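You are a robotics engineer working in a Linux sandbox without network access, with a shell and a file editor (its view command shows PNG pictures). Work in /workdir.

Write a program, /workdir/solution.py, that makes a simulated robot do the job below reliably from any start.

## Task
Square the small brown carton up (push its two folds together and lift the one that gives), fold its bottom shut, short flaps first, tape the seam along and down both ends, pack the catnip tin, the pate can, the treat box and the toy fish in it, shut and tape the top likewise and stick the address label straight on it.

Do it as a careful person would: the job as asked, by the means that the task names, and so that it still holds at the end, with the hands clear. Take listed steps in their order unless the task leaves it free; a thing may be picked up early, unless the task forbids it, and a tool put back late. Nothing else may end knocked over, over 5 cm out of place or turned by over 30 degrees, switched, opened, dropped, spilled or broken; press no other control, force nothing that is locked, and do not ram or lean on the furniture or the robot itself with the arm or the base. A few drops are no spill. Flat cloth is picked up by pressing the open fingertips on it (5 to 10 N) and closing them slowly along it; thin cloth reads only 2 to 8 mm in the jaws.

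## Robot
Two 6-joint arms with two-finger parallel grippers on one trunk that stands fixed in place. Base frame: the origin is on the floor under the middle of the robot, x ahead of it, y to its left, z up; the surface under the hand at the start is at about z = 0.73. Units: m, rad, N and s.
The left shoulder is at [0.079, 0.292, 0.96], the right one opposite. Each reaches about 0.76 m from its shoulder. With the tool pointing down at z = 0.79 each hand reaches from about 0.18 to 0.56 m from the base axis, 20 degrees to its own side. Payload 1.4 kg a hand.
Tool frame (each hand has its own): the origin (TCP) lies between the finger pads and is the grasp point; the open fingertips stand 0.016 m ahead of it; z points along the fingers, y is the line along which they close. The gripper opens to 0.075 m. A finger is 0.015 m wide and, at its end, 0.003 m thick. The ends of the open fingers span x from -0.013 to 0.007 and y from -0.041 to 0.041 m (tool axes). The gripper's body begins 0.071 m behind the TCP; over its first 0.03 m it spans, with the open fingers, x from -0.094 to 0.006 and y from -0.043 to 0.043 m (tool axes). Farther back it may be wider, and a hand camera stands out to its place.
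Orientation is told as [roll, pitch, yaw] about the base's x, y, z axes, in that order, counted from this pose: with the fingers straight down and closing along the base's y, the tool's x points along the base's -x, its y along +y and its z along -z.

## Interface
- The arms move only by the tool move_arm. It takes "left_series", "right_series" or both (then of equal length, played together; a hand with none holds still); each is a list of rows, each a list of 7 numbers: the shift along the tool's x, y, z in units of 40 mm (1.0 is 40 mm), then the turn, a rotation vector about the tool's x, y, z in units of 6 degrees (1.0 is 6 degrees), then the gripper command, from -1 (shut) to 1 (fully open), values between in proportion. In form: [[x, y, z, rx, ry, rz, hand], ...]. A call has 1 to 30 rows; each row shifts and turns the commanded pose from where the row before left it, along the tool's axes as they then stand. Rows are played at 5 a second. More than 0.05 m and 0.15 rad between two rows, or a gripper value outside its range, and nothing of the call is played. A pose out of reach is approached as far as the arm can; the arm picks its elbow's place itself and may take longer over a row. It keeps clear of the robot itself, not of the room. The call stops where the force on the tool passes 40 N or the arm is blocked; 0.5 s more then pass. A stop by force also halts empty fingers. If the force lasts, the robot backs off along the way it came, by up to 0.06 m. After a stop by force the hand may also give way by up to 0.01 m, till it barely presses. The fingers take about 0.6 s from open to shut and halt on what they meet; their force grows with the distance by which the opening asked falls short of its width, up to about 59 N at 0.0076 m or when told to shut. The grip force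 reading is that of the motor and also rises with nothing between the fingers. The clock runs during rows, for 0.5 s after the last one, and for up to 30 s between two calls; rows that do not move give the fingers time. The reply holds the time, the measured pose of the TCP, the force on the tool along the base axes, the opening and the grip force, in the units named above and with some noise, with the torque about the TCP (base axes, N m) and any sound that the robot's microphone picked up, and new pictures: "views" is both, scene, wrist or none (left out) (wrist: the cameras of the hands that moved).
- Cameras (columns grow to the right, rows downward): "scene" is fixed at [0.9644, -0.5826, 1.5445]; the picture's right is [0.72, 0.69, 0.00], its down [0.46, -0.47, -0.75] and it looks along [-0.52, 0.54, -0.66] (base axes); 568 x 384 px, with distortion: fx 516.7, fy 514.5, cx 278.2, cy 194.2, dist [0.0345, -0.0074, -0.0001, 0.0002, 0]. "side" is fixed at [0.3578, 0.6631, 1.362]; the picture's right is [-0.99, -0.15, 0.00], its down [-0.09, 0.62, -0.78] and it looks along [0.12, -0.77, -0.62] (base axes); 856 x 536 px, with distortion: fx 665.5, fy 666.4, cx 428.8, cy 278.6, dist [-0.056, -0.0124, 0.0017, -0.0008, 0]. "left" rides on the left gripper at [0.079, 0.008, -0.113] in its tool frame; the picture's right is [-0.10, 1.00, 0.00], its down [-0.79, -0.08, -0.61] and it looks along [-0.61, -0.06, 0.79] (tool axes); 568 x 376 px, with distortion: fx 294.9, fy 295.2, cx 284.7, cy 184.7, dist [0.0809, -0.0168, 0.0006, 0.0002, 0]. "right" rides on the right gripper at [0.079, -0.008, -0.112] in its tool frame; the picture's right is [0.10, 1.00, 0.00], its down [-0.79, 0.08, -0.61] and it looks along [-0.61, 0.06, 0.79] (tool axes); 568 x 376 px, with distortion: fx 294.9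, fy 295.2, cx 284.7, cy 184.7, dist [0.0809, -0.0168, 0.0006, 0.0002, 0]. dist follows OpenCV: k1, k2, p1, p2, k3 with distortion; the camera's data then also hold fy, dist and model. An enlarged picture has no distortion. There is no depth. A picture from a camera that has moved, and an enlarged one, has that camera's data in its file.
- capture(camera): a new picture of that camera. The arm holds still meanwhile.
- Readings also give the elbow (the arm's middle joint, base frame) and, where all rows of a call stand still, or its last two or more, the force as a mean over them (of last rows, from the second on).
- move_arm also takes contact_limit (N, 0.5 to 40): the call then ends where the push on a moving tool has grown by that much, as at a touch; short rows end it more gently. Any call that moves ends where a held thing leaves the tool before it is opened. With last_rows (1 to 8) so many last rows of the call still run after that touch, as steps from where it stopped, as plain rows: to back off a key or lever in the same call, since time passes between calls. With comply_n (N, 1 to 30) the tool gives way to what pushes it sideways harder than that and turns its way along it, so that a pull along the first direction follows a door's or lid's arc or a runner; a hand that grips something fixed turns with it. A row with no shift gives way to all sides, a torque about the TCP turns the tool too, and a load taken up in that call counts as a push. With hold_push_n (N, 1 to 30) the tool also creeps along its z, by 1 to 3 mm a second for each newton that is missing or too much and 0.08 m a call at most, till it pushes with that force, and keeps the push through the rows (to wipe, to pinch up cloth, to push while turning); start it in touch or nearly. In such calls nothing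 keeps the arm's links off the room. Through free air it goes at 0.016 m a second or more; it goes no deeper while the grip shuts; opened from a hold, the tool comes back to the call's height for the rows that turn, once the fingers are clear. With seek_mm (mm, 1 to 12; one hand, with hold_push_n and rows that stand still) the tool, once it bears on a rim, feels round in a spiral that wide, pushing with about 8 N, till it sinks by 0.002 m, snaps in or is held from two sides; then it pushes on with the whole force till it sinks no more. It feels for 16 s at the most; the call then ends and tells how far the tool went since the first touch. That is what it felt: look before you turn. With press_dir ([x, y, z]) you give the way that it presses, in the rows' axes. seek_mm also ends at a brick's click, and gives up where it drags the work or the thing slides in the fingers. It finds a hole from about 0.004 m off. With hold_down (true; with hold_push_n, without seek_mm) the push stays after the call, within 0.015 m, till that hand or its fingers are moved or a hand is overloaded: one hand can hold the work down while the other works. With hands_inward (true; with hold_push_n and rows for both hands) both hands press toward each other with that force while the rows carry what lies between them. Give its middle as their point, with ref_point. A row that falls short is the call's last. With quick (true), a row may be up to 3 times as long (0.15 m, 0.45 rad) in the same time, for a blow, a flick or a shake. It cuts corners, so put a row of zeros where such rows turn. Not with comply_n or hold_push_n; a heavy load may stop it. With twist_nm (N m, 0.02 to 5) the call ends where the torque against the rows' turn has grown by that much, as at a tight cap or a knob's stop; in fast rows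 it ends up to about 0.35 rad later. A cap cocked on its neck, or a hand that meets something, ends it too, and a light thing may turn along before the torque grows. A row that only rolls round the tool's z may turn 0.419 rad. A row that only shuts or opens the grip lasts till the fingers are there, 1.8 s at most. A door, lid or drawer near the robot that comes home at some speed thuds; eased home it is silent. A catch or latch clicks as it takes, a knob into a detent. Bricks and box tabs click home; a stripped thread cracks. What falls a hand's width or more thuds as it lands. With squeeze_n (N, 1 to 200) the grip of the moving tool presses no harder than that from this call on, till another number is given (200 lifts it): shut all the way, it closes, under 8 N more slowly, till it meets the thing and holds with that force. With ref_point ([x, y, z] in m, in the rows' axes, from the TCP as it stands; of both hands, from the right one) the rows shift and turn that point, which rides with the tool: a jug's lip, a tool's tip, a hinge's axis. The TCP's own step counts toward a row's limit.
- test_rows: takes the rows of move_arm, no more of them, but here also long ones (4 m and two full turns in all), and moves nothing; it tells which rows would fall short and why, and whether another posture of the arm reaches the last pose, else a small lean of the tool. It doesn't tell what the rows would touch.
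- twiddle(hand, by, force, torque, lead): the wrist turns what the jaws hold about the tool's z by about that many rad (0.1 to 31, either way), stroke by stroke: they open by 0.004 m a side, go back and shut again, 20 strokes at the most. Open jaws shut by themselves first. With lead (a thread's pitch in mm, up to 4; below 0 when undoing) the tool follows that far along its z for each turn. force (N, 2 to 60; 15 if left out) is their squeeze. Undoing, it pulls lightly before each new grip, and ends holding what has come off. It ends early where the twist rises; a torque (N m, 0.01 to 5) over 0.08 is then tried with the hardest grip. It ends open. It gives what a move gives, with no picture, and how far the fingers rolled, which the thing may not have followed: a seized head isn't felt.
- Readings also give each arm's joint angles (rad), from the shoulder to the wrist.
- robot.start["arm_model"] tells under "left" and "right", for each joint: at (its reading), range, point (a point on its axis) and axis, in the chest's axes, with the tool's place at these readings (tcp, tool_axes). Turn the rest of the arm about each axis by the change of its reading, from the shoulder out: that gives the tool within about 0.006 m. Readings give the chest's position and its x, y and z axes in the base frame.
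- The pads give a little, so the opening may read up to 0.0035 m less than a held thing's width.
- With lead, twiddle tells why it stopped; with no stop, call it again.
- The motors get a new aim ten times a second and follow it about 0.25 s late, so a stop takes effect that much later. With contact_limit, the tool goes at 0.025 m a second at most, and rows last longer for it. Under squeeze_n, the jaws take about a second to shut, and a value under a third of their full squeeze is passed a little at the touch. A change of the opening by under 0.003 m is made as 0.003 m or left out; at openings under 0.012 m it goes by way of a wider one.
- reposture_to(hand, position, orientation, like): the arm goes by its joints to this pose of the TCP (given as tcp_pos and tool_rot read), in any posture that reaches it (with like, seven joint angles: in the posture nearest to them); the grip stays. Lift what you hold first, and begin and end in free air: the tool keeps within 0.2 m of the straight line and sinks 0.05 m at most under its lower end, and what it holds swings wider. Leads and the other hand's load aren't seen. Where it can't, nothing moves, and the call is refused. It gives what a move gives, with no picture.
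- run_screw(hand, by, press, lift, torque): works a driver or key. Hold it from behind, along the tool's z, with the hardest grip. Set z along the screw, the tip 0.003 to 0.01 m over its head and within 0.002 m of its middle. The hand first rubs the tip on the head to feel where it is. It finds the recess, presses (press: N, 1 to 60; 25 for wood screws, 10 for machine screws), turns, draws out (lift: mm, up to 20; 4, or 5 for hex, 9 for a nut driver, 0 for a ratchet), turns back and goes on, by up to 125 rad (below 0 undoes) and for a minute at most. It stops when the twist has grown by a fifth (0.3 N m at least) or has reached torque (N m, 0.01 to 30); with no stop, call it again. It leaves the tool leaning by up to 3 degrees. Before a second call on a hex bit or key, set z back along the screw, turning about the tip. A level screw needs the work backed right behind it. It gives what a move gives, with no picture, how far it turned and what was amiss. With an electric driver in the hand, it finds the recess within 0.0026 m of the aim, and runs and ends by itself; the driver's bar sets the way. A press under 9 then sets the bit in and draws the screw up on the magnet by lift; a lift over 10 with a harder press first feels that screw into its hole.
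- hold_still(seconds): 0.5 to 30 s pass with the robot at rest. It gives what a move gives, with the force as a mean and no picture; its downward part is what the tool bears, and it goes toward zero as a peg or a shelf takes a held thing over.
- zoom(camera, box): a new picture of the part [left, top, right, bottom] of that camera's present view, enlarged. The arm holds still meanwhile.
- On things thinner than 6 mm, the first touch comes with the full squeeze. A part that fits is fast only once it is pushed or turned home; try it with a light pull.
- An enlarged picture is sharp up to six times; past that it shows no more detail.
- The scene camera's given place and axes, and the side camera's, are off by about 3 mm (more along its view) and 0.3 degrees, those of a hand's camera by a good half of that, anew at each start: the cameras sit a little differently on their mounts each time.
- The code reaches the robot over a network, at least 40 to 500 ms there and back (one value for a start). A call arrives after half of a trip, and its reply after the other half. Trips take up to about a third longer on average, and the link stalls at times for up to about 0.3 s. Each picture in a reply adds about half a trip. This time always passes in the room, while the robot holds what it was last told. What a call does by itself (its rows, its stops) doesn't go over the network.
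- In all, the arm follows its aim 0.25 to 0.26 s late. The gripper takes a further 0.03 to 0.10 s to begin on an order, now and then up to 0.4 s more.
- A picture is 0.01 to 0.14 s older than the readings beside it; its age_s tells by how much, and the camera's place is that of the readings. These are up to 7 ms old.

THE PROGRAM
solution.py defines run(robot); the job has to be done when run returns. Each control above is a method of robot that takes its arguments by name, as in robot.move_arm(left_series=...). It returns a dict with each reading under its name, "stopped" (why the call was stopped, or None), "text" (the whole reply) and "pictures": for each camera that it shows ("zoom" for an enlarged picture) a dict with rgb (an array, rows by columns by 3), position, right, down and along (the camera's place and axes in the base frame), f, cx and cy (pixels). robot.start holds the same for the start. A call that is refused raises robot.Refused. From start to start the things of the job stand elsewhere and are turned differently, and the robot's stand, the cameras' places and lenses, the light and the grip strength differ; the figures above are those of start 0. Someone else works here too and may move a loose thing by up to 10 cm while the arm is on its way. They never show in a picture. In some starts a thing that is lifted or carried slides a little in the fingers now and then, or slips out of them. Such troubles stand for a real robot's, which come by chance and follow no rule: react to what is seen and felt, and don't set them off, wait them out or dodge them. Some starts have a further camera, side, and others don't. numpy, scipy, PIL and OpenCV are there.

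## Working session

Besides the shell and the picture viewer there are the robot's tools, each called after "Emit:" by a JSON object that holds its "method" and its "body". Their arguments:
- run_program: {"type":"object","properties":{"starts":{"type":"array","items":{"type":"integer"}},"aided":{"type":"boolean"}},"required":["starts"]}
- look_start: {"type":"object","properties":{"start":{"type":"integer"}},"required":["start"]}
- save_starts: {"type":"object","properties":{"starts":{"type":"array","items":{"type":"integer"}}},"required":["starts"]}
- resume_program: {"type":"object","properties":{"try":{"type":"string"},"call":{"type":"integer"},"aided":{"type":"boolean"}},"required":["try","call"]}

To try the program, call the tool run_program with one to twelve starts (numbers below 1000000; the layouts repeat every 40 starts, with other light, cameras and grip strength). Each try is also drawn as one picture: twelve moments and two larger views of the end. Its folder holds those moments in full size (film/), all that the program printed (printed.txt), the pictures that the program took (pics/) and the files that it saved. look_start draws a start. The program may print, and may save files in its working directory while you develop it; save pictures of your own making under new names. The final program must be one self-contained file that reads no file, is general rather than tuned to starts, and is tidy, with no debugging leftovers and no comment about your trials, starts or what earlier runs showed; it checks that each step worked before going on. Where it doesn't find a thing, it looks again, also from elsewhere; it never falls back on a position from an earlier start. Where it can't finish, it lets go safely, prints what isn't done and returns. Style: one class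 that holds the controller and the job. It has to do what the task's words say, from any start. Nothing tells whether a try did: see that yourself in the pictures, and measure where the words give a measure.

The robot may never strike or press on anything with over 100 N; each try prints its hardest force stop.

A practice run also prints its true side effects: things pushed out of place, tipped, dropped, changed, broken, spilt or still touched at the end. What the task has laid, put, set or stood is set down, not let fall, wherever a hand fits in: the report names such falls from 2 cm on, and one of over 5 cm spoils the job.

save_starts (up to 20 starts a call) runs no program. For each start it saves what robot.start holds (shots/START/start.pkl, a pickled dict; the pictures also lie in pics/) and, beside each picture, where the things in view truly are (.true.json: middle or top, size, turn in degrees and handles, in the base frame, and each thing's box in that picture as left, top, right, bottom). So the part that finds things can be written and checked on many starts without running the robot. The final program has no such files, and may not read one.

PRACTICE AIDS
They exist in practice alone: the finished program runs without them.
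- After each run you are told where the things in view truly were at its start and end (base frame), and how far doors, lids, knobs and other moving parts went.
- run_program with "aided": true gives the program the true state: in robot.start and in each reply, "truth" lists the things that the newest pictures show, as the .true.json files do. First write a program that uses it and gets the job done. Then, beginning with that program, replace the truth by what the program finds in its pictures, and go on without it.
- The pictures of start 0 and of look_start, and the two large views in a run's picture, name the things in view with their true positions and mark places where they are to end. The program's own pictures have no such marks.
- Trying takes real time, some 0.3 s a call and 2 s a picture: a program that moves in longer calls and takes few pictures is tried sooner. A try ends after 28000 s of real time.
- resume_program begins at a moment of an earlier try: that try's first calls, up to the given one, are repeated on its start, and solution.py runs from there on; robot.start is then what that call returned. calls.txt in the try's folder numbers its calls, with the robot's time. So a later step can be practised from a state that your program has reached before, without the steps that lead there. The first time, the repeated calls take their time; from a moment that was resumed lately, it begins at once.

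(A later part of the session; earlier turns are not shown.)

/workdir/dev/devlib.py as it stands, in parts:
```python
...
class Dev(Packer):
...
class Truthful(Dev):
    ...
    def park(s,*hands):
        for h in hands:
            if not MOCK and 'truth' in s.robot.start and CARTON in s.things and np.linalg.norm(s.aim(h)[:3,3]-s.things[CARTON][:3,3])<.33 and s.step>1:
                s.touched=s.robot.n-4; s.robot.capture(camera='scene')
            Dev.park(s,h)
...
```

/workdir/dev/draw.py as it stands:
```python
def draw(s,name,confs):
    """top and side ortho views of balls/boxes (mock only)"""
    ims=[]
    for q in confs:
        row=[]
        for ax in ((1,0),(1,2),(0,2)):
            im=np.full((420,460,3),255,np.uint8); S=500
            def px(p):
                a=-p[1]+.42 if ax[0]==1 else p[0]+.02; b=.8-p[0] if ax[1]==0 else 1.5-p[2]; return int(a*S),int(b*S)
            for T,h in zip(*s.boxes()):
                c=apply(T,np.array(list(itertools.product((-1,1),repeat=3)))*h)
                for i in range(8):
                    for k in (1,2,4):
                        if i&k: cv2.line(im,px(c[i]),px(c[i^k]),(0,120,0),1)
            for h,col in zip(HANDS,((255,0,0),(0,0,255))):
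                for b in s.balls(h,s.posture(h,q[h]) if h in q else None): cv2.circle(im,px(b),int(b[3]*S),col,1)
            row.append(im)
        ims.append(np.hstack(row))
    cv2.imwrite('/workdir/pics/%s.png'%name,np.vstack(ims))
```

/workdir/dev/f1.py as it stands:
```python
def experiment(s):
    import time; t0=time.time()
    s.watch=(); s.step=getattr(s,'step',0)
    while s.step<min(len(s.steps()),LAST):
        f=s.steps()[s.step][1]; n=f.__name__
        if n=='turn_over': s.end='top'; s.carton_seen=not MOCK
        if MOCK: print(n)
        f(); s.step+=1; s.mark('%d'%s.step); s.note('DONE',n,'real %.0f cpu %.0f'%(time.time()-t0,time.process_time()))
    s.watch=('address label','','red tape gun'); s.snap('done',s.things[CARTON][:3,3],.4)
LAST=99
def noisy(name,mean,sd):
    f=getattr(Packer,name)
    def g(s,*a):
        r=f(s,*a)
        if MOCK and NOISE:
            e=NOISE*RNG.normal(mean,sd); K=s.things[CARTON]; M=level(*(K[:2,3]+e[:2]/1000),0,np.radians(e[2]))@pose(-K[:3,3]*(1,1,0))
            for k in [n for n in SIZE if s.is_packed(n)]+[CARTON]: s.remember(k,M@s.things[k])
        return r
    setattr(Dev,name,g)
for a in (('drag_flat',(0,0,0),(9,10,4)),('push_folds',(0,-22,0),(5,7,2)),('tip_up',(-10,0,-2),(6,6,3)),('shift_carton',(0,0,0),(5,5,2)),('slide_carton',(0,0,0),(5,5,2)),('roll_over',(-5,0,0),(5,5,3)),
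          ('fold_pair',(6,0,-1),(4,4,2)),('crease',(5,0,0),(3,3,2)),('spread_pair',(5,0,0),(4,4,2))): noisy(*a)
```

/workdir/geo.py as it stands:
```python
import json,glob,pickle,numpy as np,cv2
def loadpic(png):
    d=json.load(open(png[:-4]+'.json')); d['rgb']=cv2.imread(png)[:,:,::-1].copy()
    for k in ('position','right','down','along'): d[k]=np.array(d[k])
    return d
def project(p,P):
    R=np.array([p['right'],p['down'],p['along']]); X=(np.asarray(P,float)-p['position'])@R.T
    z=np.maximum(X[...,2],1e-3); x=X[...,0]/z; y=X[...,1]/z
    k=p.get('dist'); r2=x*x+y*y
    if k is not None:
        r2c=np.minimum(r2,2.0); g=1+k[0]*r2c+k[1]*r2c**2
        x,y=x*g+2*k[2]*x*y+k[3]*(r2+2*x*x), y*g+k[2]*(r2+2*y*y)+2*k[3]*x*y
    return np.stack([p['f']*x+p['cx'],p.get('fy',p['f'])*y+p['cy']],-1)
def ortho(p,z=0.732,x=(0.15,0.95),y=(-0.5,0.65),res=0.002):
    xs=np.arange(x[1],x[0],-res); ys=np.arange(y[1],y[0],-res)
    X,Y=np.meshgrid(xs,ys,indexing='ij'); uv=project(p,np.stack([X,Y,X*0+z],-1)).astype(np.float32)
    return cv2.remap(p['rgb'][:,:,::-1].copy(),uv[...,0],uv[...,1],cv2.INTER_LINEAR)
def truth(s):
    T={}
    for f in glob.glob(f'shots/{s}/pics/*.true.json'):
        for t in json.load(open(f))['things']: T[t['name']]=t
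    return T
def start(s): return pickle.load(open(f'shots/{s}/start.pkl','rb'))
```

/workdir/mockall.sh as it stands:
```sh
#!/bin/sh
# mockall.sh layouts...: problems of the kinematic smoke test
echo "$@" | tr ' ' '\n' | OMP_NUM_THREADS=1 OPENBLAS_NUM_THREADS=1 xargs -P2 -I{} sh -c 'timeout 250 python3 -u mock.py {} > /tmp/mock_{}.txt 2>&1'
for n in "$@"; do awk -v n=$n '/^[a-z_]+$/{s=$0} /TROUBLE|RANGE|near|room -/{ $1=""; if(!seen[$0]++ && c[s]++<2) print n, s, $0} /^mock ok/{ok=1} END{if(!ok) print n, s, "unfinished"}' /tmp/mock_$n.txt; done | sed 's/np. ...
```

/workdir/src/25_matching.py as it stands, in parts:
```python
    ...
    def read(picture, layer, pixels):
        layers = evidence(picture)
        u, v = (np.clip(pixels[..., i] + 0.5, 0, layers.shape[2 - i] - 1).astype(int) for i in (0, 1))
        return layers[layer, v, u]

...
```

```bash
cd /workdir && cat src/55_planning.py src/50_control.py
```

```text
    # ------------------------------------------------------------ choosing poses and ways

    def posture(self, hand, T):
        """Joint angles for a pose, good enough for planning. Near full stretch they have to be exact."""
        errors = self.errors[hand]
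        q = joints_for(hand, shifted(T, -errors[6:9] - errors[12:15])) - errors[:6]
        return self.solve(hand, T) if q[2] < 1.1 and joint_margin(q) > 0 else q

    def held_balls(self, hand):
        if hand not in self.carried:
            return np.zeros((0, 4))
        name, grasp = self.carried[hand]
        if name in HELD_BALLS:
            return placed(inverse(grasp), HELD_BALLS[name])
        middle, half = PARTS[name][0]
        return placed(inverse(grasp), outline(2 * half[0], 2 * half[1], middle[2] - half[2]))

    def balls(self, hand, q=None):
        errors = self.errors[hand]
        opening = GRIPPED[self.carried[hand][0]] if hand in self.carried else self.opening[hand]
        carried = np.vstack([hand_balls(hand, opening), self.held_balls(hand)])
        balls = arm_balls(hand, (self.goal[hand] if q is None else q) + errors[:6], carried)
        return balls + np.r_[errors[6:9] + errors[12:15], 0]

    def boxes(self, *but, also=()):
        """Everything that is in the way, the table first."""
        return stacked([box for name, boxes in self.solids.items() if name not in but for box in boxes] + list(also))

    def ease(self, hand, poses, boxes, arms=(), least=-np.inf):
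        """1 where the joints and the arm have all the room they need in these poses, under 0 where they have none.

        The fingertips and what they hold may touch the table. The reckoning is cut short once it is under `least`.
        """
        postures = [self.posture(hand, T) for T in poses]
        offsets = self.errors[hand][:6] * (0, 0, 0, 1, 1, 1)
        ease = min(1, min(joint_margin(q + offset) for q in postures for offset in (0, offsets)) / EASY_MARGIN)
        for q in postures:
            if ease <= least:
                break
            balls = self.balls(hand, q)
            gaps = ball_gaps(balls, boxes)
            gaps[0, :12] += np.repeat((1, 0.018, 0.008), 4)
            gaps[0, HAND_BALLS:-LINK_BALLS] = 1
            ease = min(ease, min([gaps.min()] + [gap_between(balls, arm) for arm in arms]) / EASY_GAP)
        return ease

    @staticmethod
    def best(rate, *choices, enough=0.97):
        """The best rating and the picks that give it, one from each list; the first that are good `enough` will do."""
        top, chosen = -np.inf, None
        for picks in itertools.product(*choices):
            rating = rate(top + 0.02, *picks)
            if rating > top + 0.02:
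                top, chosen = rating, picks
            if top >= enough:
                break
        return top, chosen

    def pick(self, hand, plan, *choices, but=(), also=(), enough=0.97):
        """The choices for which `plan` gives the easiest poses."""
        boxes = self.boxes(*but, also=also)
        ease, picks = self.best(lambda least, *p: self.ease(hand, plan(*p), boxes, least=least), *choices, enough=enough)
        self.note("pick", hand, round(ease, 2), picks)  #dev
        require(ease >= 0, f"the {hand} arm has no room for its next move")
        return picks

    def way_room(self, hand, stops, boxes, arm, least):
        """By how much an arm has more room than it needs on its way through these postures."""
        legs = [np.linspace(a, b, 1 + int(abs(b - a) @ JOINT_REACH / 0.015), endpoint=False) for a, b in zip(stops, stops[1:])]
        way = np.vstack(legs + [stops[-1]])

        def gap(q):
            balls = self.balls(hand, q)
            return min(ball_gaps(balls, boxes).min(), gap_between(balls, arm))

        count = np.arange(len(way))
        needs = np.minimum(np.minimum(gap(way[0]) + 0.002 * count, gap(way[-1]) + 0.002 * count[::-1]) - 0.004, 0.025)
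        room = np.inf
        for i in np.argsort(count % 4, kind="stable"):
            room = min(room, gap(way[i]) - needs[i])
            if room <= least:
                break
        return room

    def route(self, hand, end):
        """The shortest way of an arm to a posture round whatever is in the way: its spare room, and its stops."""
        begin, boxes, arm = self.goal[hand], self.boxes(), self.balls(OTHER[hand])
        lifts = [lift * vec(0, -1, 0, 0, 0, 0) for lift in (0, 0.15, 0.3, 0.5, 0.8)]
        detours = np.random.default_rng(0).normal(vec(0, -0.3, 0, 0, 0, 0), 0.4, (200, 6))
        ways = [[begin + a, end + b] for a in lifts for b in lifts] + [[(begin + end) / 2 + d] for d in detours[:100]]
        ways += [[begin + a / 2, end + b / 2] for a, b in zip(detours, detours[::-1])]
        ways = [np.array([begin, *np.clip(way, JOINT_LOW, JOINT_HIGH), end]) for way in ways]
        most, chosen = -np.inf, None
        for stops in sorted(ways, key=lambda stops: np.linalg.norm(np.diff(stops, axis=0) * JOINT_REACH, axis=1).sum()):
            room = self.way_room(hand, stops, boxes, arm, most)
            if room > most:
                most, chosen = room, stops
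            if most >= 0:
                break
        return most, chosen

    def travel(self, hand, end):
        room, stops = self.route(hand, end)
        if room < 0: self.note("travel", hand, "room", room)  #dev
        require(room > -0.02, f"the {hand} arm finds no free way")
        legs = [np.linspace(a, b, 2 + int(abs(b - a).max() / 0.1))[1:] for a, b in zip(stops, stops[1:])]
        self.send({hand: np.vstack(legs)})

    def reach(self, hand, T, within=0.004):
        self.travel(hand, self.solve(hand, T))
        self.settle(hand, within=within, tries=3)

    def park(self, *hands):
        """Take arms out of the way; one that is boxed in by the other goes second."""
        away = [hand for hand in hands if not np.allclose(self.goal[hand], PARKED * MIRROR[hand])]
        if len(away) == 2 and self.route(away[0], PARKED * MIRROR[away[0]])[0] < 0:
            away.sort(key=lambda hand: -self.route(hand, PARKED * MIRROR[hand])[0])
        for hand in away:
            self.travel(hand, PARKED * MIRROR[hand])


class Packer:
    """The controller of both arms and the job that they do."""

    def __init__(self, robot):
        self.robot = robot
        self.reply = robot.start
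        self.command = {h: read_pose(self.reply, h) for h in HANDS}
        self.goal = {h: joints_for(h, self.command[h]) for h in HANDS}
        self.opening = {h: FULL_OPENING for h in HANDS}
        self.drift = {h: np.zeros(6) for h in HANDS}  # the way each joint last moved, -1 to 1
        self.trim = {h: np.zeros(6) for h in HANDS}
        self.push = {}  # by hand: a force to exert, and its place in the tool's frame
        self.carried = {}  # by hand: a thing's name, and the tool's pose in that thing's frame
        self.errors = {h: np.zeros(16) for h in HANDS}
        self.mount = {h: inverse(self.command[h]) @ stated_pose(self.reply["pictures"][h]) for h in HANDS}
        self.tint, self.lens, self.pictures = dict.fromkeys(HANDS), {}, []
        self.things, self.mislaid = {}, []
        self.solids = {"table": [(pose((0.7, 0, MAT - 0.02)), vec(0.55, 1, 0.02))],
                       "stand": [(pose(middle), vec(*half)) for middle, half in STAND]}
        self.front, self.side = 0.15, 0.6  # the mat's near and left edges
        self.shear, self.flaps = FLAT, np.zeros((2, 4))
        self.carton_seen = self.taped = self.label_laid = self.label_pressed = False
        self.gun_home = self.gun_rest = self.label_hold = None

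    # ------------------------------------------------------------ where the hands are

    def effort(self, hand, q):
        """Joint torques for what the hand carries and pushes."""
        forces = [self.push[hand]] if hand in self.push else []
        if hand in self.carried:
            name, grasp = self.carried[hand]
            forces.append((WEIGHT[name] * Z, apply(inverse(grasp), GUN_BALANCE * (name == GUN))))
        return sum((force @ jacobian(hand, q, point)[:3] for force, point in forces), np.zeros(6))

    def joints(self, hand):
        q = joints_for(hand, read_pose(self.reply, hand))
        return q - BACKLASH * self.drift[hand] - FLEX * self.effort(hand, q)

    def here(self, hand):
        """Where the tool truly is."""
        return true_pose(hand, self.joints(hand), self.errors[hand])

    def aim(self, hand):
        """Where the tool was last sent."""
        return true_pose(hand, self.goal[hand], self.errors[hand])

    def solve(self, hand, T):
        return true_joints(hand, T, self.errors[hand])

    # ------------------------------------------------------------ moving

    def order(self, hand, q):
        """The pose to command so that the joints come to rest at q."""
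        q = np.clip(q + max(JOINT_LOW[2] - q[2], 0) * vec(0, -0.5, 1, -0.5, 0, 0), JOINT_LOW, JOINT_HIGH)
        step = q - self.goal[hand]
        drift = np.clip(self.drift[hand] + step / 0.004, -1, 1)
        self.trim[hand] = self.trim[hand] * np.exp(-abs(step) / 0.3 - abs(drift - self.drift[hand]))
        self.goal[hand], self.drift[hand] = q, drift
        weight, effort = own_weight(hand, q), self.effort(hand, q)
        friction = FRICTION + FRICTION_PER_NM * abs(weight) + BACKLASH
        lead = SAG * weight + effort * (1 / STIFFNESS + FLEX) + 0.9 * friction * drift + self.trim[hand]
        return chain(hand, np.clip(q + lead, JOINT_LOW, JOINT_HIGH))[0]

    def send(self, tracks, again=3, **options):
        """Play joint tracks of equal length, one entry a row.

        A call also ends at a mere jolt, or when something slides between the jaws. The rest is then played,
        unless a hand is off its way or has lost what it held.
        """
        require(min(joint_margin(q) for track in tracks.values() for q in track) > -0.3, "a pose is out of reach")
        self.carton_seen = False
        rows, entry_of_row = {h: [] for h in tracks}, []
        for index, entries in enumerate(zip(*tracks.values())):
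            orders = {h: self.order(h, q) for h, q in zip(tracks, entries)}
            parts = 1 + int(max(max(np.divide(apart(self.command[h], T), (0.048, 0.145))) for h, T in orders.items()))
            entry_of_row += [index] * parts
            for hand, T in orders.items():
                begin = self.command[hand]
                for part in range(1, parts + 1):
                    reached = blend(begin, T, part / parts)
                    step = inverse(self.command[hand]) @ reached
                    grip = -1 if hand in self.carried else np.clip(2 * self.opening[hand] / FULL_OPENING - 1, -1, 1)
                    rows[hand].append(np.r_[step[:3, 3] / 0.04, rotvec(step[:3, :3]) / np.radians(6), grip].tolist())
                    self.command[hand] = reached
        for first in range(0, len(entry_of_row), 30):
            self.reply = self.robot.move_arm(**{h + "_series": r[first:first + 30] for h, r in rows.items()}, **options)
            stop = self.reply["stopped"] or "out of reach" * ("out of reach" in self.reply["text"])
            if not stop:
                continue
            tracks = {h: tracks.get(h, [self.goal[h]] * (entry_of_row[-1] + 1)) for h in HANDS}
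            self.take_up(anchored="now the measured one" in stop)
            row = re.search(r"row (\d+)", stop)
            index = entry_of_row[min(first + int(row[1]), len(entry_of_row)) - 1] if row else -1
            astray = max(apart(self.here(h), true_pose(h, tracks[h][index], self.errors[h]))[0] for h in HANDS)
            require(again and (astray < 0.03 or "left the tool" in stop), f"a move did not finish: {stop}")
            for hand in list(self.carried):
                self.reply = self.robot.hold_still(seconds=1)
                self.check_hold(hand)
            return self.send({h: [*track[index:], track[-1]] for h, track in tracks.items()}, again - 1, **options)

    def take_up(self, anchored):
        """Go on from where a stopped call has left both hands."""
        for hand in HANDS:
            self.drift[hand], self.trim[hand] = np.zeros(6), np.zeros(6)
            self.command[hand], self.goal[hand] = read_pose(self.reply, hand), self.joints(hand)
            if not anchored:
                with contextlib.suppress(self.robot.Refused):
                    self.robot.reposture_to(hand=hand, position=self.reply[hand + "_tcp_pos"],
                                            orientation=self.reply[hand + "_tool_rot"])

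    def move(self, speed=0.12, **paths):
        """Take each named hand in straight lines through a pose or a list of poses, in step."""
        paths = {h: [self.aim(h)] + (p if isinstance(p, list) else [p]) for h, p in paths.items()}
        tracks = {h: [] for h in paths}
        for leg in range(len(next(iter(paths.values()))) - 1):
            length = max(max(np.multiply(apart(p[leg], p[leg + 1]), (1, 0.25))) for p in paths.values())
            count = max(1, int(np.ceil(length / (0.2 * speed) - 0.01)))
            for hand, p in paths.items():
                tracks[hand] += [self.solve(hand, blend(p[leg], p[leg + 1], (i + 1) / count)) for i in range(count)]
        self.send(tracks)

    def turn_joints(self, **ends):
        count = 2 + int(max(np.max(abs(q - self.goal[h])) for h, q in ends.items()) / 0.1)
        self.send({h: np.linspace(self.goal[h], q, count + 1)[1:] for h, q in ends.items()})

    def stay(self, *hands, rows=1, **options):
        """Give the hands time, and their present push and opening."""
        self.send({h: [self.goal[h]] * rows for h in hands}, **options)

    def settle(self, *hands, point=TIP * Z, within=0.0015, tries=4):
        """Work off what friction has left between a point of each tool and its aim.

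        Joints go on in their last direction where that will do, as turning one back is less exact.
        """
        scale = vec(1, 1, 1, 0.07, 0.07, 0.07)
        for _ in range(tries):
            late = []
            for hand in hands:
                here, aim, q = self.here(hand), self.aim(hand), self.joints(hand)
                error = scale * np.r_[apply(aim, point) - apply(here, point), rotvec(aim[:3, :3] @ here[:3, :3].T)]
                if np.linalg.norm(error) < within:
                    continue
                way = np.where(self.drift[hand] < 0, -1.0, 1.0)
                J = scale[:, None] * jacobian(hand, q, point) * way
                steps = nnls(np.vstack([np.c_[J, -J], np.diag([0.03] * 6 + [0.12] * 6)]), np.r_[error, np.zeros(12)])[0]
                onward, back = np.minimum(steps[:6], 0.04), np.minimum(steps[6:], 0.04)
                turned = back > 0.0025
                self.trim[hand] = np.where(turned, q - self.goal[hand] - way * back, self.trim[hand] + way * onward)
                self.drift[hand] = np.where(turned, -way, np.where(onward > 0.001, way, self.drift[hand]))
                late.append(hand)
            if not late:
                return
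            self.stay(*late)

    def grip(self, squeeze=200, **openings):
        """Set the jaws of each named hand and give them time."""
        self.opening.update(openings)
        self.stay(*openings, rows=2, squeeze_n=squeeze)

    def jaws(self, hand):
        return self.reply[hand + "_opening"]

    def lag(self, hand):
        """From where the fingertips are to where they were sent."""
        return apply(self.aim(hand), TIP * Z) - apply(self.here(hand), TIP * Z)
```

```bash
cd /workdir && grep -A14 "^stick_label" /tmp/mock_25.txt | cut -c1-220; cat mock.py | head -60; grep -n "def dabs" -A14 src/*.py; grep -n "def label_grasp" -A10 src/*.py; cat w/k4.py
```

```text
stick_label
  544 pick label 0.51 [0.3, -0.3, 1] left
  552 pick lay 0.45 [0.432 0.034 0.837] [0.3, 0.3, 1.6]
  566 travel left room -0.027782178494162372
  566 TROUBLE the left arm finds no free way require < travel < park < park < back_off < achieve
  567 travel left room -0.027782178494162372
                      ~~~~~~~~~~~~~~^^
  File "/workdir/solution.py", line 2671, in see_label
    if MOCK: s.see_carton(); return s.things[LABEL][2,3]>.82
             ~~~~~~~~~~~~^^
  File "/workdir/solution.py", line 2657, in see_carton
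    if MOCK: s.park(*[h for h in HANDS if h not in s.carried])
             ~~~~~~^^^^^^^^^^^^^^^^^^^^^^^^^^^^^^^^^^^^^^^^^^^
  File "/workdir/solution.py", line 2641, in park
    Dev.park(s,h)
"""Kinematic stand-in for smoke tests: python3 mock.py [start]"""
import sys,os,runpy,copy
from kin import *
import geo
class Mock:
    class Refused(Exception): pass
    def __init__(s,n):
        s.start=geo.start(n); L=geo.pickle.load(open('/workdir/w/layouts.pkl','rb'))[n]; s.start['layout']=L; s.truth=list(L['truth'].values()); s.start['truth']=s.truth
        s.T={h:read_pose(s.start,h) for h in SIDES}; s.g={h:1 for h in SIDES}; s.t=0; s.n=0
    def reply(s,pics=()):
        s.n+=1
        r={'stopped':None,'text':'','time':s.t,'truth':s.truth,'pictures':{c:dict(s.start['pictures'][c if c!='zoom' else 'scene']) for c in pics}}
        for h in SIDES:
            T=s.T[h]; q=ik(h,T); g=SIGN[h]
            r.update({h+'_tcp_pos':T[:3,3].tolist(),h+'_tool_rot':Rotation.from_matrix(T[:3,:3]@DOWN).as_euler('xyz').tolist(),h+'_contact_force':[0,0,0],h+'_torque':[0,0,0],h+'_opening':(s.g[h]+1)*.0375,h+'_grasp_force':0,h+'_joint angles':[-g*q[0],q[1],0,q[2],q[3],np.pi/2+g*q[4],-g*q[5]]})
        return r
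    def move_arm(s,left_series=None,right_series=None,views=None,**k):
        if left_series and right_series: assert len(left_series)==len(right_series)
        for h,S in zip(SIDES,(left_series,right_series)):
            if S is None: continue
            assert 1<=len(S)<=30; worst=9
            for r in S:
                r=np.array(r); m=3 if k.get('quick') else 1
                assert np.linalg.norm(r[:3])*.04<=.05*m and np.linalg.norm(r[3:6])*np.radians(6)<=.15*m and abs(r[6])<=1,r
                s.T[h]=s.T[h]@pose(r[:3]*.04,rot(r[3:6]*np.radians(6))); s.g[h]=r[6]
                q=ik(h,s.T[h])
                if margin(q)<worst: worst,wq,wp=margin(q),q,s.T[h][:3,3]
            if worst<0: print('  mock: call',s.n+1,h,'out of range',wq.round(2),wp.round(3))
        s.t+=len(left_series or right_series)*.2+.7
        return s.reply([h for h,S in zip(SIDES,(left_series,right_series)) if S and views in('wrist','both')]+(['scene'] if views in('scene','both') else []))
    def reposture_to(s,hand,position,orientation,**k): s.T[hand]=pose(position,Rotation.from_euler("xyz",orientation).as_matrix()@DOWN); return s.reply()
    def hold_still(s,seconds): s.t+=seconds; return s.reply()
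    def capture(s,camera): return {'pictures':s.reply([camera])['pictures'],'truth':s.truth}
    def zoom(s,camera,box): return {'pictures':s.reply(['zoom'])['pictures'],'truth':s.truth}
if __name__=='__main__':
    m=Mock(int(sys.argv[1]) if len(sys.argv)>1 else 0); d='/tmp/mock'+''.join(sys.argv[1:2]); os.makedirs(d,exist_ok=True); os.chdir(d)
    G=runpy.run_path('/workdir/solution.py'); G.get('Packer',Mock).fit_arms=lambda s,x: setattr(s,'grid_shift',np.zeros(3))
    if G.get('STATE'): m.T=G['pickle'].loads(G['zlib'].decompress(G['base64'].b64decode(G['STATE'])))['command']
    G['run'](m); print('mock ok',m.n,'calls',round(m.t),'s')
src/10_geometry.py:169:def dabs(place, spots, tilt, bearing, roll):
src/10_geometry.py-170-    """Tool poses that press the fingertips on one spot of the label after the other."""
src/10_geometry.py-171-    return [shifted(place @ press_pose(*spot, bearing, tilt) @ level(0, 0, 0, roll), up * Z)
src/10_geometry.py-172-            for spot in spots for up in (0.018, -0.008, 0.018)]
src/10_geometry.py-173-
src/10_geometry.py-174-
src/10_geometry.py-175-# ---------------------------------------------------------------- kinematics
src/10_geometry.py-176-
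src/10_geometry.py-177-def chain(hand, q):
src/10_geometry.py-178-    """Tool pose, and a point on each joint's axis with that axis."""
src/10_geometry.py-179-    out, across = heading(q[0]), heading(q[0] + np.pi / 2)
src/10_geometry.py-180-
src/10_geometry.py-181-    def link(angle):
src/10_geometry.py-182-        return out * np.sin(angle) + Z * np.cos(angle)
src/10_geometry.py-183-
src/10_geometry.py:158:def label_grasp(skew, pitch, flip):
src/10_geometry.py-159-    """Tool pose in the label's frame that pinches its free end, or a corner there if the fingers are skewed."""
src/10_geometry.py-160-    tip = vec(-0.015, -0.026 * np.clip(skew / 0.6, -1, 1), 0)
src/10_geometry.py-161-    return pose(-0.028 * X, rot(pitch * Y)) @ tool(tip, heading(skew), flip * Z) @ pose(0.002 * X)
src/10_geometry.py-162-
src/10_geometry.py-163-
src/10_geometry.py-164-def press_pose(along, across, bearing, tilt):
src/10_geometry.py-165-    """Tool pose in the seam's frame with both fingertips on the carton's top."""
src/10_geometry.py-166-    return level(along, across, 0, bearing) @ tool(0 * Z, X * np.sin(tilt) - Z * np.cos(tilt), Y)
src/10_geometry.py-167-
src/10_geometry.py-168-
from w.st import *
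import sys,time
def mocked(n,ck):
    s=Packer.__new__(Packer); s.__dict__.update(load('/tmp/mock%d/ck_%d.pkl'%(n,ck))); s.note=lambda *a:print(*a); s.robot=Stub(); return s
if __name__=='__main__':
  ims=[]
  for n in (31,16):
    s=mocked(n,14); ims.append(plan_view(s,title=str(n))); label=s.things[LABEL]; print(n,label[:3,3],np.degrees(yaw_of(label)))
    for but in ((LABEL,),(LABEL,CARTON)):
      boxes=s.boxes(*but)
      def plan(pitch, skew, flip):
            T = shifted(label @ label_grasp(skew, pitch, flip), -0.003 * Z)
            return [shifted(T, -0.04 * heading(yaw_of(label) + skew)), T, shifted(T, 0.09 * Z)]
      for hand in HANDS:
        for flip in (1,-1):
            s.opening[hand]=.05
            print(but,hand,flip,[round(float(max(s.ease(hand,plan(p,sk,flip),boxes) for p in (.15,.3,.45,.6))),2) for sk in (-1.5,-1.2,-.9,-.6,-.3,0,.3,.6,.9,1.2,1.5)])
    for hand in HANDS:
        for flip in (1,-1): t=time.time(); print('lay',hand,flip,[round(float(s.laying_plan(hand,sk,flip)[0]),2) for sk in (-1.5,-1.2,-.9,-.6,-.3,0,.3,.6,.9,1.2,1.5)],round(time.time()-t))
  cv2.imwrite('pics/m.png',np.hstack(ims))
```

```bash
cd /workdir && cat dev/devlib.py | cut -c1-260; cat build.py
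```

```text
import pickle, base64, zlib, traceback
np.set_printoptions(precision=3, suppress=True, linewidth=220)
import os; MOCK=os.getcwd().startswith('/tmp/mock')
PATIENCE=4; Trouble=RuntimeError; NOISE=float(os.environ.get("NOISE",0)); RNG=np.random.default_rng(int(os.environ.get("SEED",0))+sum(map(ord,os.getcwd())))
DATA=[]; QUIET=False
class Tap:
    """Counts calls, logs them, keeps the newest truth."""
    def __init__(s, robot): s.r=robot; s.start=robot.start; s.Refused=robot.Refused; s.n=0; s.truth={}; s.log=[]; s.owner=None; s.t=0; s.shots=dict.fromkeys(HANDS,0); s.cartons={}
    def __getattr__(s, name):
        def f(**k):
            r=getattr(s.r,name)(**k); s.n+=1; s.t=r.get('time',s.t)
            if r.get('pictures'):
                for t in r.get('truth') or []: s.truth[t['name']]=dict(t,call=s.n)
                for h in HANDS: s.shots[h]+=h in r['pictures']
                C={t['name'].replace('small brown carton','').strip():t for t in r.get('truth') or []}
                if sum(k.endswith(('flap','wall')) for k in C)>=4: s.cartons,s.carton_call=C,s.n
            o=s.owner
            if 'time' in r: s.log.append(dict(n=s.n,r={a:b for a,b in r.items() if a not in('pictures','truth')},cmd=dict(o.command),goal=dict(o.goal),drift=dict(o.drift),moved=[h for h in HANDS if h+'_series' in k]))
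            odd=[l for l in r.get('text','').split('\n') if not l.startswith(('time','stops so far','left_','right_','chest','left joints allow','right joints allow','heard: rip')) and 'of its own' not in l and l.strip()]
            if odd and name!='capture': o.note('TEXT',' | '.join(odd)[:400])
            return r
        return f
class Dev(Packer):
    def __init__(s, robot):
        s.out=open('notes.txt','w'); tap=Tap(robot); tap.owner=s
        if STATE:
            s.__dict__.update(pickle.loads(zlib.decompress(base64.b64decode(STATE)))); s.robot=tap; tap.n=s.calls; s.reply=s.reply if MOCK else robot.start
        else: Packer.__init__(s,tap)
    def note(s,*a):
        a=[[round(float(y),2) if isinstance(y,float) else y for y in x] if isinstance(x,(list,tuple)) else x for x in a]
        print('[%d %.0fs]'%(s.robot.n,s.robot.t),*[round(float(x),4) if isinstance(x,float) else x for x in a],file=s.out,flush=True)
        if MOCK and a and isinstance(a[0],str) and a[0] in('near','RANGE','pick','travel','TROUBLE'): print(' ',s.robot.n,*a)
    def mark(s,name):
        s.reply=s.robot.hold_still(seconds=0.5); s.calls=s.robot.n
        d={k:v for k,v in s.__dict__.items() if k not in('robot','out')}; d['pictures']=[]; d['lens']={h:{k:v for k,v in p.items() if k not in('rgb','layers')} for h,p in s.lens.items()}
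        pickle.dump(d,open('ck_%s.pkl'%name,'wb'))
    def w(s,*p): return vec(*p)+s.off
    def record(s,kind,arg,pics):
        meta=[dict({k:v for k,v in p.items() if k not in('rgb','layers')},hidden=cv2.imencode('.png',p['hidden'].astype(np.uint8))[1]) for p in pics]
        for p in pics: cv2.imwrite('w_%s_%d.jpg'%p['id'],p['rgb'][:,:,::-1],[cv2.IMWRITE_JPEG_QUALITY,96,cv2.IMWRITE_JPEG_SAMPLING_FACTOR,cv2.IMWRITE_JPEG_SAMPLING_FACTOR_444])
        DATA.append(dict(kind=kind,arg=arg,pics=meta,n=s.robot.n,state=pickle.loads(pickle.dumps({k:getattr(s,k,None) for k in('things','shear','flaps','carried','front','side','end','step','mount')})),here={h:s.here(h) for h in HANDS}))
    def snap(s,name,at=None,size=0.5,cams=('scene','side')):
        cams=[c for c in (cams if len(cams)>1 else ('side','scene')) if c in s.robot.start['pictures']][:len(cams)]
        for c in cams:
            if at is None: p=s.robot.capture(camera=c)['pictures'][c]
            else:
                if not hasattr(s,'fixed'): s.fixed={}
                if c not in s.fixed:
                    p=s.robot.capture(camera=c)['pictures'][c]; s.fixed[c]=dict(p,pose=stated_pose(p),rgb=None,shape=p['rgb'].shape)
                p=s.fixed[c]; u,v=project(p,vec(*at)); H,W=p['shape'][:2]; r=min(W/2,p['f']*size/2/np.linalg.norm(p['pose'][:3,3]-at))
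                u=np.clip(u,r,W-r); v=np.clip(v,r*H/W,H-r*H/W)
                p=s.robot.zoom(camera=c,box=[int(u-r),int(v-r*H/W),int(u+r),int(v+r*H/W)])['pictures']['zoom']
            cv2.imwrite('s%04d_%s_%s.jpg'%(s.robot.n,name,c),p['rgb'][:,:,::-1])
        s.tell(name,len(cams))
    def tell(s,name,back=2):
        T={k:t for k,t in s.robot.truth.items() if t['call']>s.robot.n-back}; o=[]
        for k,t in sorted(T.items()):
            k=k.replace('small brown carton','').strip()
            if 'now' in t: o.append('%s=%.0f'%(''.join(x[0] for x in k.split()[:2]),t['now']))
            elif k in getattr(s,'watch',('','red tape gun')) or k not in('','red tape gun','inside','catnip tin','pate can','treat box','toy fish','address label','label feeder'): o.append('%s%s y%s t%s'%(k,t.get('centre'),t.get('yaw'),t.get('tilt')))
        s.note('SNAP',name,' '.join(o))
    def jaws(s,h): return .05 if MOCK else Packer.jaws(s,h)
    def here(s,h): return s.aim(h) if MOCK else Packer.here(s,h)
    def troubled(s,c):
        s.note('TROUBLE',c,' < '.join(x.split()[-1] for x in re.findall(r'line \d+, in \w+',traceback.format_exc())[::-1])); s.snap('trouble',(.45,.05,.85),.8,('scene',))
        s.troubles=getattr(s,'troubles',0)+('not where it was' not in c and 'not in the hand' not in c)
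        if s.troubles>=PATIENCE: raise KeyError('too much trouble')
    def send(s,tracks,*a,**o):
        W={}
        for h in tracks:
            q=min(tracks[h],key=joint_margin)
            if joint_margin(q)<0: s.note('RANGE',h,q.round(2))
        if MOCK and hasattr(s,'solids'):
            for i in range(len(next(iter(tracks.values())))):
                A={h:s.balls(h,tracks[h][i] if h in tracks else None) for h in HANDS}
                W['arms']=min(W.get('arms',1),gap_between(*A.values()))
                for h in tracks:
                    for k,b in s.solids.items():
                        if k!='carton': W[h+' '+k]=min(W.get(h+' '+k,1),ball_gaps(A[h][12:HAND_BALLS] if k=='table' or k in GRIPPED or s.label_hold else A[h],stacked(b)).min())
            W={k:round(v*1000) for k,v in W.items() if v<.001}
            if W: s.note('near',W)
        Packer.send(s,tracks,*a,**o)
    def keep(s,name,p): pickle.dump(p,open('p_%s.pkl'%name,'wb')); return p
    def err(s,name,*hands):
        for h in hands:
            A,B=s.here(h),s.aim(h); s.note(name,h,'tip',apply(A,TIP*Z),'err mm',((apply(A,TIP*Z)-apply(B,TIP*Z))*1000).round(1),'deg',np.degrees(rotvec(A[:3,:3]@B[:3,:3].T)).round(1),'F',s.reply[h+'_contact_force'],'open',s.reply[h+'_opening'])
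def run(robot):
    s=Truthful(robot)
    try: experiment(s)
    except Exception:
        s.note('FAIL',' < '.join(re.findall(r'line \d+, in \w+',traceback.format_exc())[::-1]),traceback.format_exc().strip().split('\n')[-1]); s.err('end',*HANDS); s.snap('end',(.45,.05,.85),.8)
        if MOCK: print(traceback.format_exc()[-900:])
    s.note('END'); pickle.dump(s.robot.log,open('log.pkl','wb')); pickle.dump(DATA,open('data.pkl','wb'))
def truths(s,since,key=None):
    get=lambda:{k.replace('small brown carton','').strip():t for k,t in s.robot.truth.items() if t['call']>since}
    if (key not in get()) if key else sum(k.endswith(('flap','wall')) for k in get())<4: s.robot.capture(camera='scene')
    return get()
def carton_truth(s,T):
    th=[t['now'] if k!='back wall' else 180-t['now'] for k,t in T.items() if k.endswith('wall')]; th=np.radians(th[0] if th else 90); c,n,t=np.cos(th),np.sin(th),.00175
    W=dict(front=vec(0,0,0),left=vec(.105-.075*c+t*n,.075*n+t*(1+c),0),right=vec(-.105-.075*c-t*n,.075*n+t*(1-c),0),back=vec(-.15*c,.15*n+2*t,0)); m=sum(W.values())/4; P=[];Q=[]
    for k,e in T.items():
        a=(k or 'front wall').split()
        if a[-1]=='wall': P.append(W[a[0]]-m); Q.append(e['centre'])
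        if a[-1]=='flap': P.append(W[a[0]]-m+Z*(1 if a[1]=='top' else -1)*(.0507 if a[0] in('front','back') else .047)); Q.append(e['pivot'])
    P,Q=np.array(P),np.array(Q); R=Rotation.align_vectors(Q-Q.mean(0),P-P.mean(0))[0].as_matrix()
    K=pose(s.w(*(Q.mean(0)-R@P.mean(0))),R); A={k.replace('small brown carton ',''):t for k,t in s.robot.truth.items()}
    F=np.radians([[A.get('%s %s flap'%(a,e),{}).get('now',0) for a in ('front','left','back','right')] for e in ('top','bottom')])
    if s.end=='bottom': K,F=K@pose(R=rot(np.pi*Y)),F[::-1,[0,3,2,1]]
    else: th=np.pi-th; F[1]=np.pi/2
    old=s.things.get(CARTON,pose(R=np.stack([-Y,Z,-X],1)))
    if (K[2,1]<0 if th<.3 else np.trace(K[:3,:2].T@old[:3,:2])<0): K,F=K@level(0,0,0,np.pi),np.roll(F,2,axis=1)
    return K,th,F
def thing_truth(s,name,t):
    yaw=np.radians(t['yaw'])
    if name==GUN: return level(*s.w(*t['handles'][0]),yaw)
    if name==FEEDER: return level(*s.w(*t['centre']),yaw+np.pi/2)@inverse(ON_FEEDER)
    old=yaw_of(s.things[name]) if name in s.things else 0
    return level(*s.w(*t['centre'][:2],t['foot_top_z'][0]),old if name in ROUND else yaw if name==FISH else old+wrap(yaw+np.pi/2-old,np.pi))
KEY={GUN:'red tape gun',FEEDER:LABEL}
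class Truthful(Dev):
    """perception drives; in aided runs it is compared with the truth and overruled where it is far off"""
    def attempt(s,f,*a):
        n=s.robot.n
        if MOCK: return None
        if 'truth' not in s.robot.start: return f(s,*a) and None
        try: f(s,*a)
        except Trouble as e: s.note('BAD',str(e))
        return n
    def check(s,name,n):
        if n is None: return
        k=KEY.get(name,name); T=truths(s,n,k)
        if k not in T: return s.note('no truth',name)
        G=thing_truth(s,name,T[k]); P=s.things.get(name,np.eye(4)); d,a=apart(G,P); bad=d>.006 or a>.1
        for r in DATA:
            if r['n']>n: r.setdefault('truth',{}).setdefault(name,G)
        if bad or d>.003 or a>.04: s.note('BAD' if bad else 'off',name,((P-G)[:3,3]*1000).round(),round(np.degrees(a),1),'tilt',T[k]['tilt'])
        if bad:
            s.remember(name,G)
            if name==FEEDER: s.remember(LABEL,G@ON_FEEDER)
    def check_carton(s,n):
        if n is None: return
        if not MOCK and s.robot.carton_call<getattr(s,'touched',0): return s.note('no truth')
        K,th,F=carton_truth(s,truths(s,n) if MOCK else s.robot.cartons); P=s.things.get(CARTON,np.eye(4)); d,a=apart(K,P); e=max(d/.006,a/.05,abs(th-s.shear)/.09,abs(F-s.flaps)[0].max()/.14*(K[2,2]>.5))
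        for r in DATA:
            if r['n']>n: r.setdefault('truth',{}).setdefault(CARTON,(K,th,F))
        if e>.5: s.note('BAD' if e>1 else 'off','carton',K[:3,3],'yaw %.0f up %.2f shear %.0f'%(np.degrees(yaw_of(K)),K[2,2],np.degrees(th)),np.degrees(F).round().astype(int).ravel())
        if e>1: s.shear,s.flaps=th,F; s.remember(CARTON,K)
        s.carton_seen=True
    def park(s,*hands):
        for h in hands:
            if not MOCK and 'truth' in s.robot.start and CARTON in s.things and np.linalg.norm(s.aim(h)[:3,3]-s.things[CARTON][:3,3])<.33 and s.step>1:
                s.touched=s.robot.n-4; s.robot.capture(camera='scene')
            Dev.park(s,h)
    def survey(s):
        s.end='bottom'; s.off=np.zeros(3)
        if MOCK:
            s.turn_joints(left=PARKED,right=PARKED*MIRROR[RIGHT]); s.opening={h:0. for h in HANDS}; s.lens={h:s.look(h) for h in HANDS}; n=0; L=s.robot.start['layout']; s.front,s.side=L['front'],L['side']; s.remember(CARD,L['card']); s.solids['table']=[(pose((
        else: n=s.attempt(Dev.survey)
        if n is None: return
        if not MOCK: s.off=np.median([s.things[k][:3,3]-s.robot.truth[k]['centre'] for k in SIZE if k in s.things],0)*(1,1,0); s.note('offset',s.off,s.grid_shift)
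        for name in (FEEDER,GUN,*SIZE): s.check(name,n)
        s.gun_home=s.things[GUN]; s.check_carton(n)
    def see(s,name,hand): s.check(name,s.attempt(Dev.see,name,hand))
    def find(s,name,near):
        if s.gun_home is None: return Dev.find(s,name,near)
        s.check(name,s.attempt(Dev.find,name,near))
    def see_carton(s):
        if not s.carton_seen:
            if MOCK: s.park(*[h for h in HANDS if h not in s.carried])
            s.check_carton(s.attempt(Dev.see_carton))
        s.carton_seen=True; return True
    def see_gun_in_hand(s):
        G=s.carried[LEFT][1]; n=s.attempt(Dev.see_gun_in_hand)
        if n is None: return
        t=truths(s,n,'red tape gun')['red tape gun']; a,b=apply(G@inverse(s.here(LEFT)),[s.w(*t['handles'][0]),s.w(*t['centre'])]); ang=-np.arctan2((b-a)[2],(b-a)[0])
        M=pose(a*[1,0,1],rot(ang*Y)); P=G@inverse(s.carried[LEFT][1]); DATA[-1]['truth']=pose(a,rot(ang*Y))
        s.note('grip true',round(np.degrees(ang),1),(a*1000).round(),'seen',np.degrees(rotvec(P[:3,:3])[1]).round(1),(P[:3,3]*1000).round())
        if np.linalg.norm(apply(M,ROLLER)-apply(P,ROLLER))>.006: s.carried[LEFT]=GUN,inverse(M)@G
    def see_tape(s):
        return MOCK or Dev.see_tape(s) or 'truth' in s.robot.start and s.robot.truth['small brown carton front %s flap'%s.end]['now']>85 and not s.note('BAD tape')
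    def label_waits(s): return not s.label_laid if MOCK else Dev.label_waits(s)
    def see_label(s):
        if MOCK: s.see_carton(); return s.things[LABEL][2,3]>.82
        return Dev.see_label(s)
"""build.py [experiment.py [checkpoint.pkl]]: no argument builds the final program."""
import sys,glob,base64,zlib,pickle
src=''.join(open(f).read() for f in sorted(glob.glob('/workdir/src/*.py')))
if len(sys.argv)==1:
    src=''.join(l for l in src.splitlines(True) if not l.rstrip().endswith('#dev'))
else:
    st=''
    if len(sys.argv)>2:
        b=open(sys.argv[2],'rb').read(); st=base64.b64encode(zlib.compress(b)).decode(); print('resume at call',pickle.loads(b)['calls'])
    src+=open('/workdir/dev/devlib.py').read()+open('/workdir/dev/draw.py').read()+open(sys.argv[1]).read()+'\nSTATE=%r\n'%st
open('/workdir/solution.py','w').write(src); compile(src,'solution.py','exec')
```

```bash
cd /workdir && python3 - <<'E'
p='dev/devlib.py'; s=open(p).read()
s=s.replace("""    def park(s,*hands):
        for h in hands:""","""    def park(s,*hands):
        if MOCK or 'truth' not in s.robot.start: return Dev.park(s,*hands)
        for h in hands:""")
s=s.replace("PATIENCE=4;","PATIENCE=7;")
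open(p,'w').write(s)
E
python3 build.py dev/f1.py && NOISE=1 sh mockall.sh 25 31; tail -3 /tmp/mock_25.txt
```

```text
25 tape_end  travel left room -0.006492755401705571
25 tape_end  travel left room -0.006925920887892709
31 tape_end  travel left room -3.969659368177614e-06
31 tape_end  travel left room -0.0032098986483923703
31 stick_label  TROUBLE the carton stands in the way of the label take_label < lay_label < achieve
31 stick_label  near {'arms': -2}
  544 pick label 0.51 [0.3, -0.3, 1] left
  552 pick lay 0.45 [0.432 0.034 0.837] [0.3, 0.3, 1.6]
mock ok 577 calls 1317 s
```

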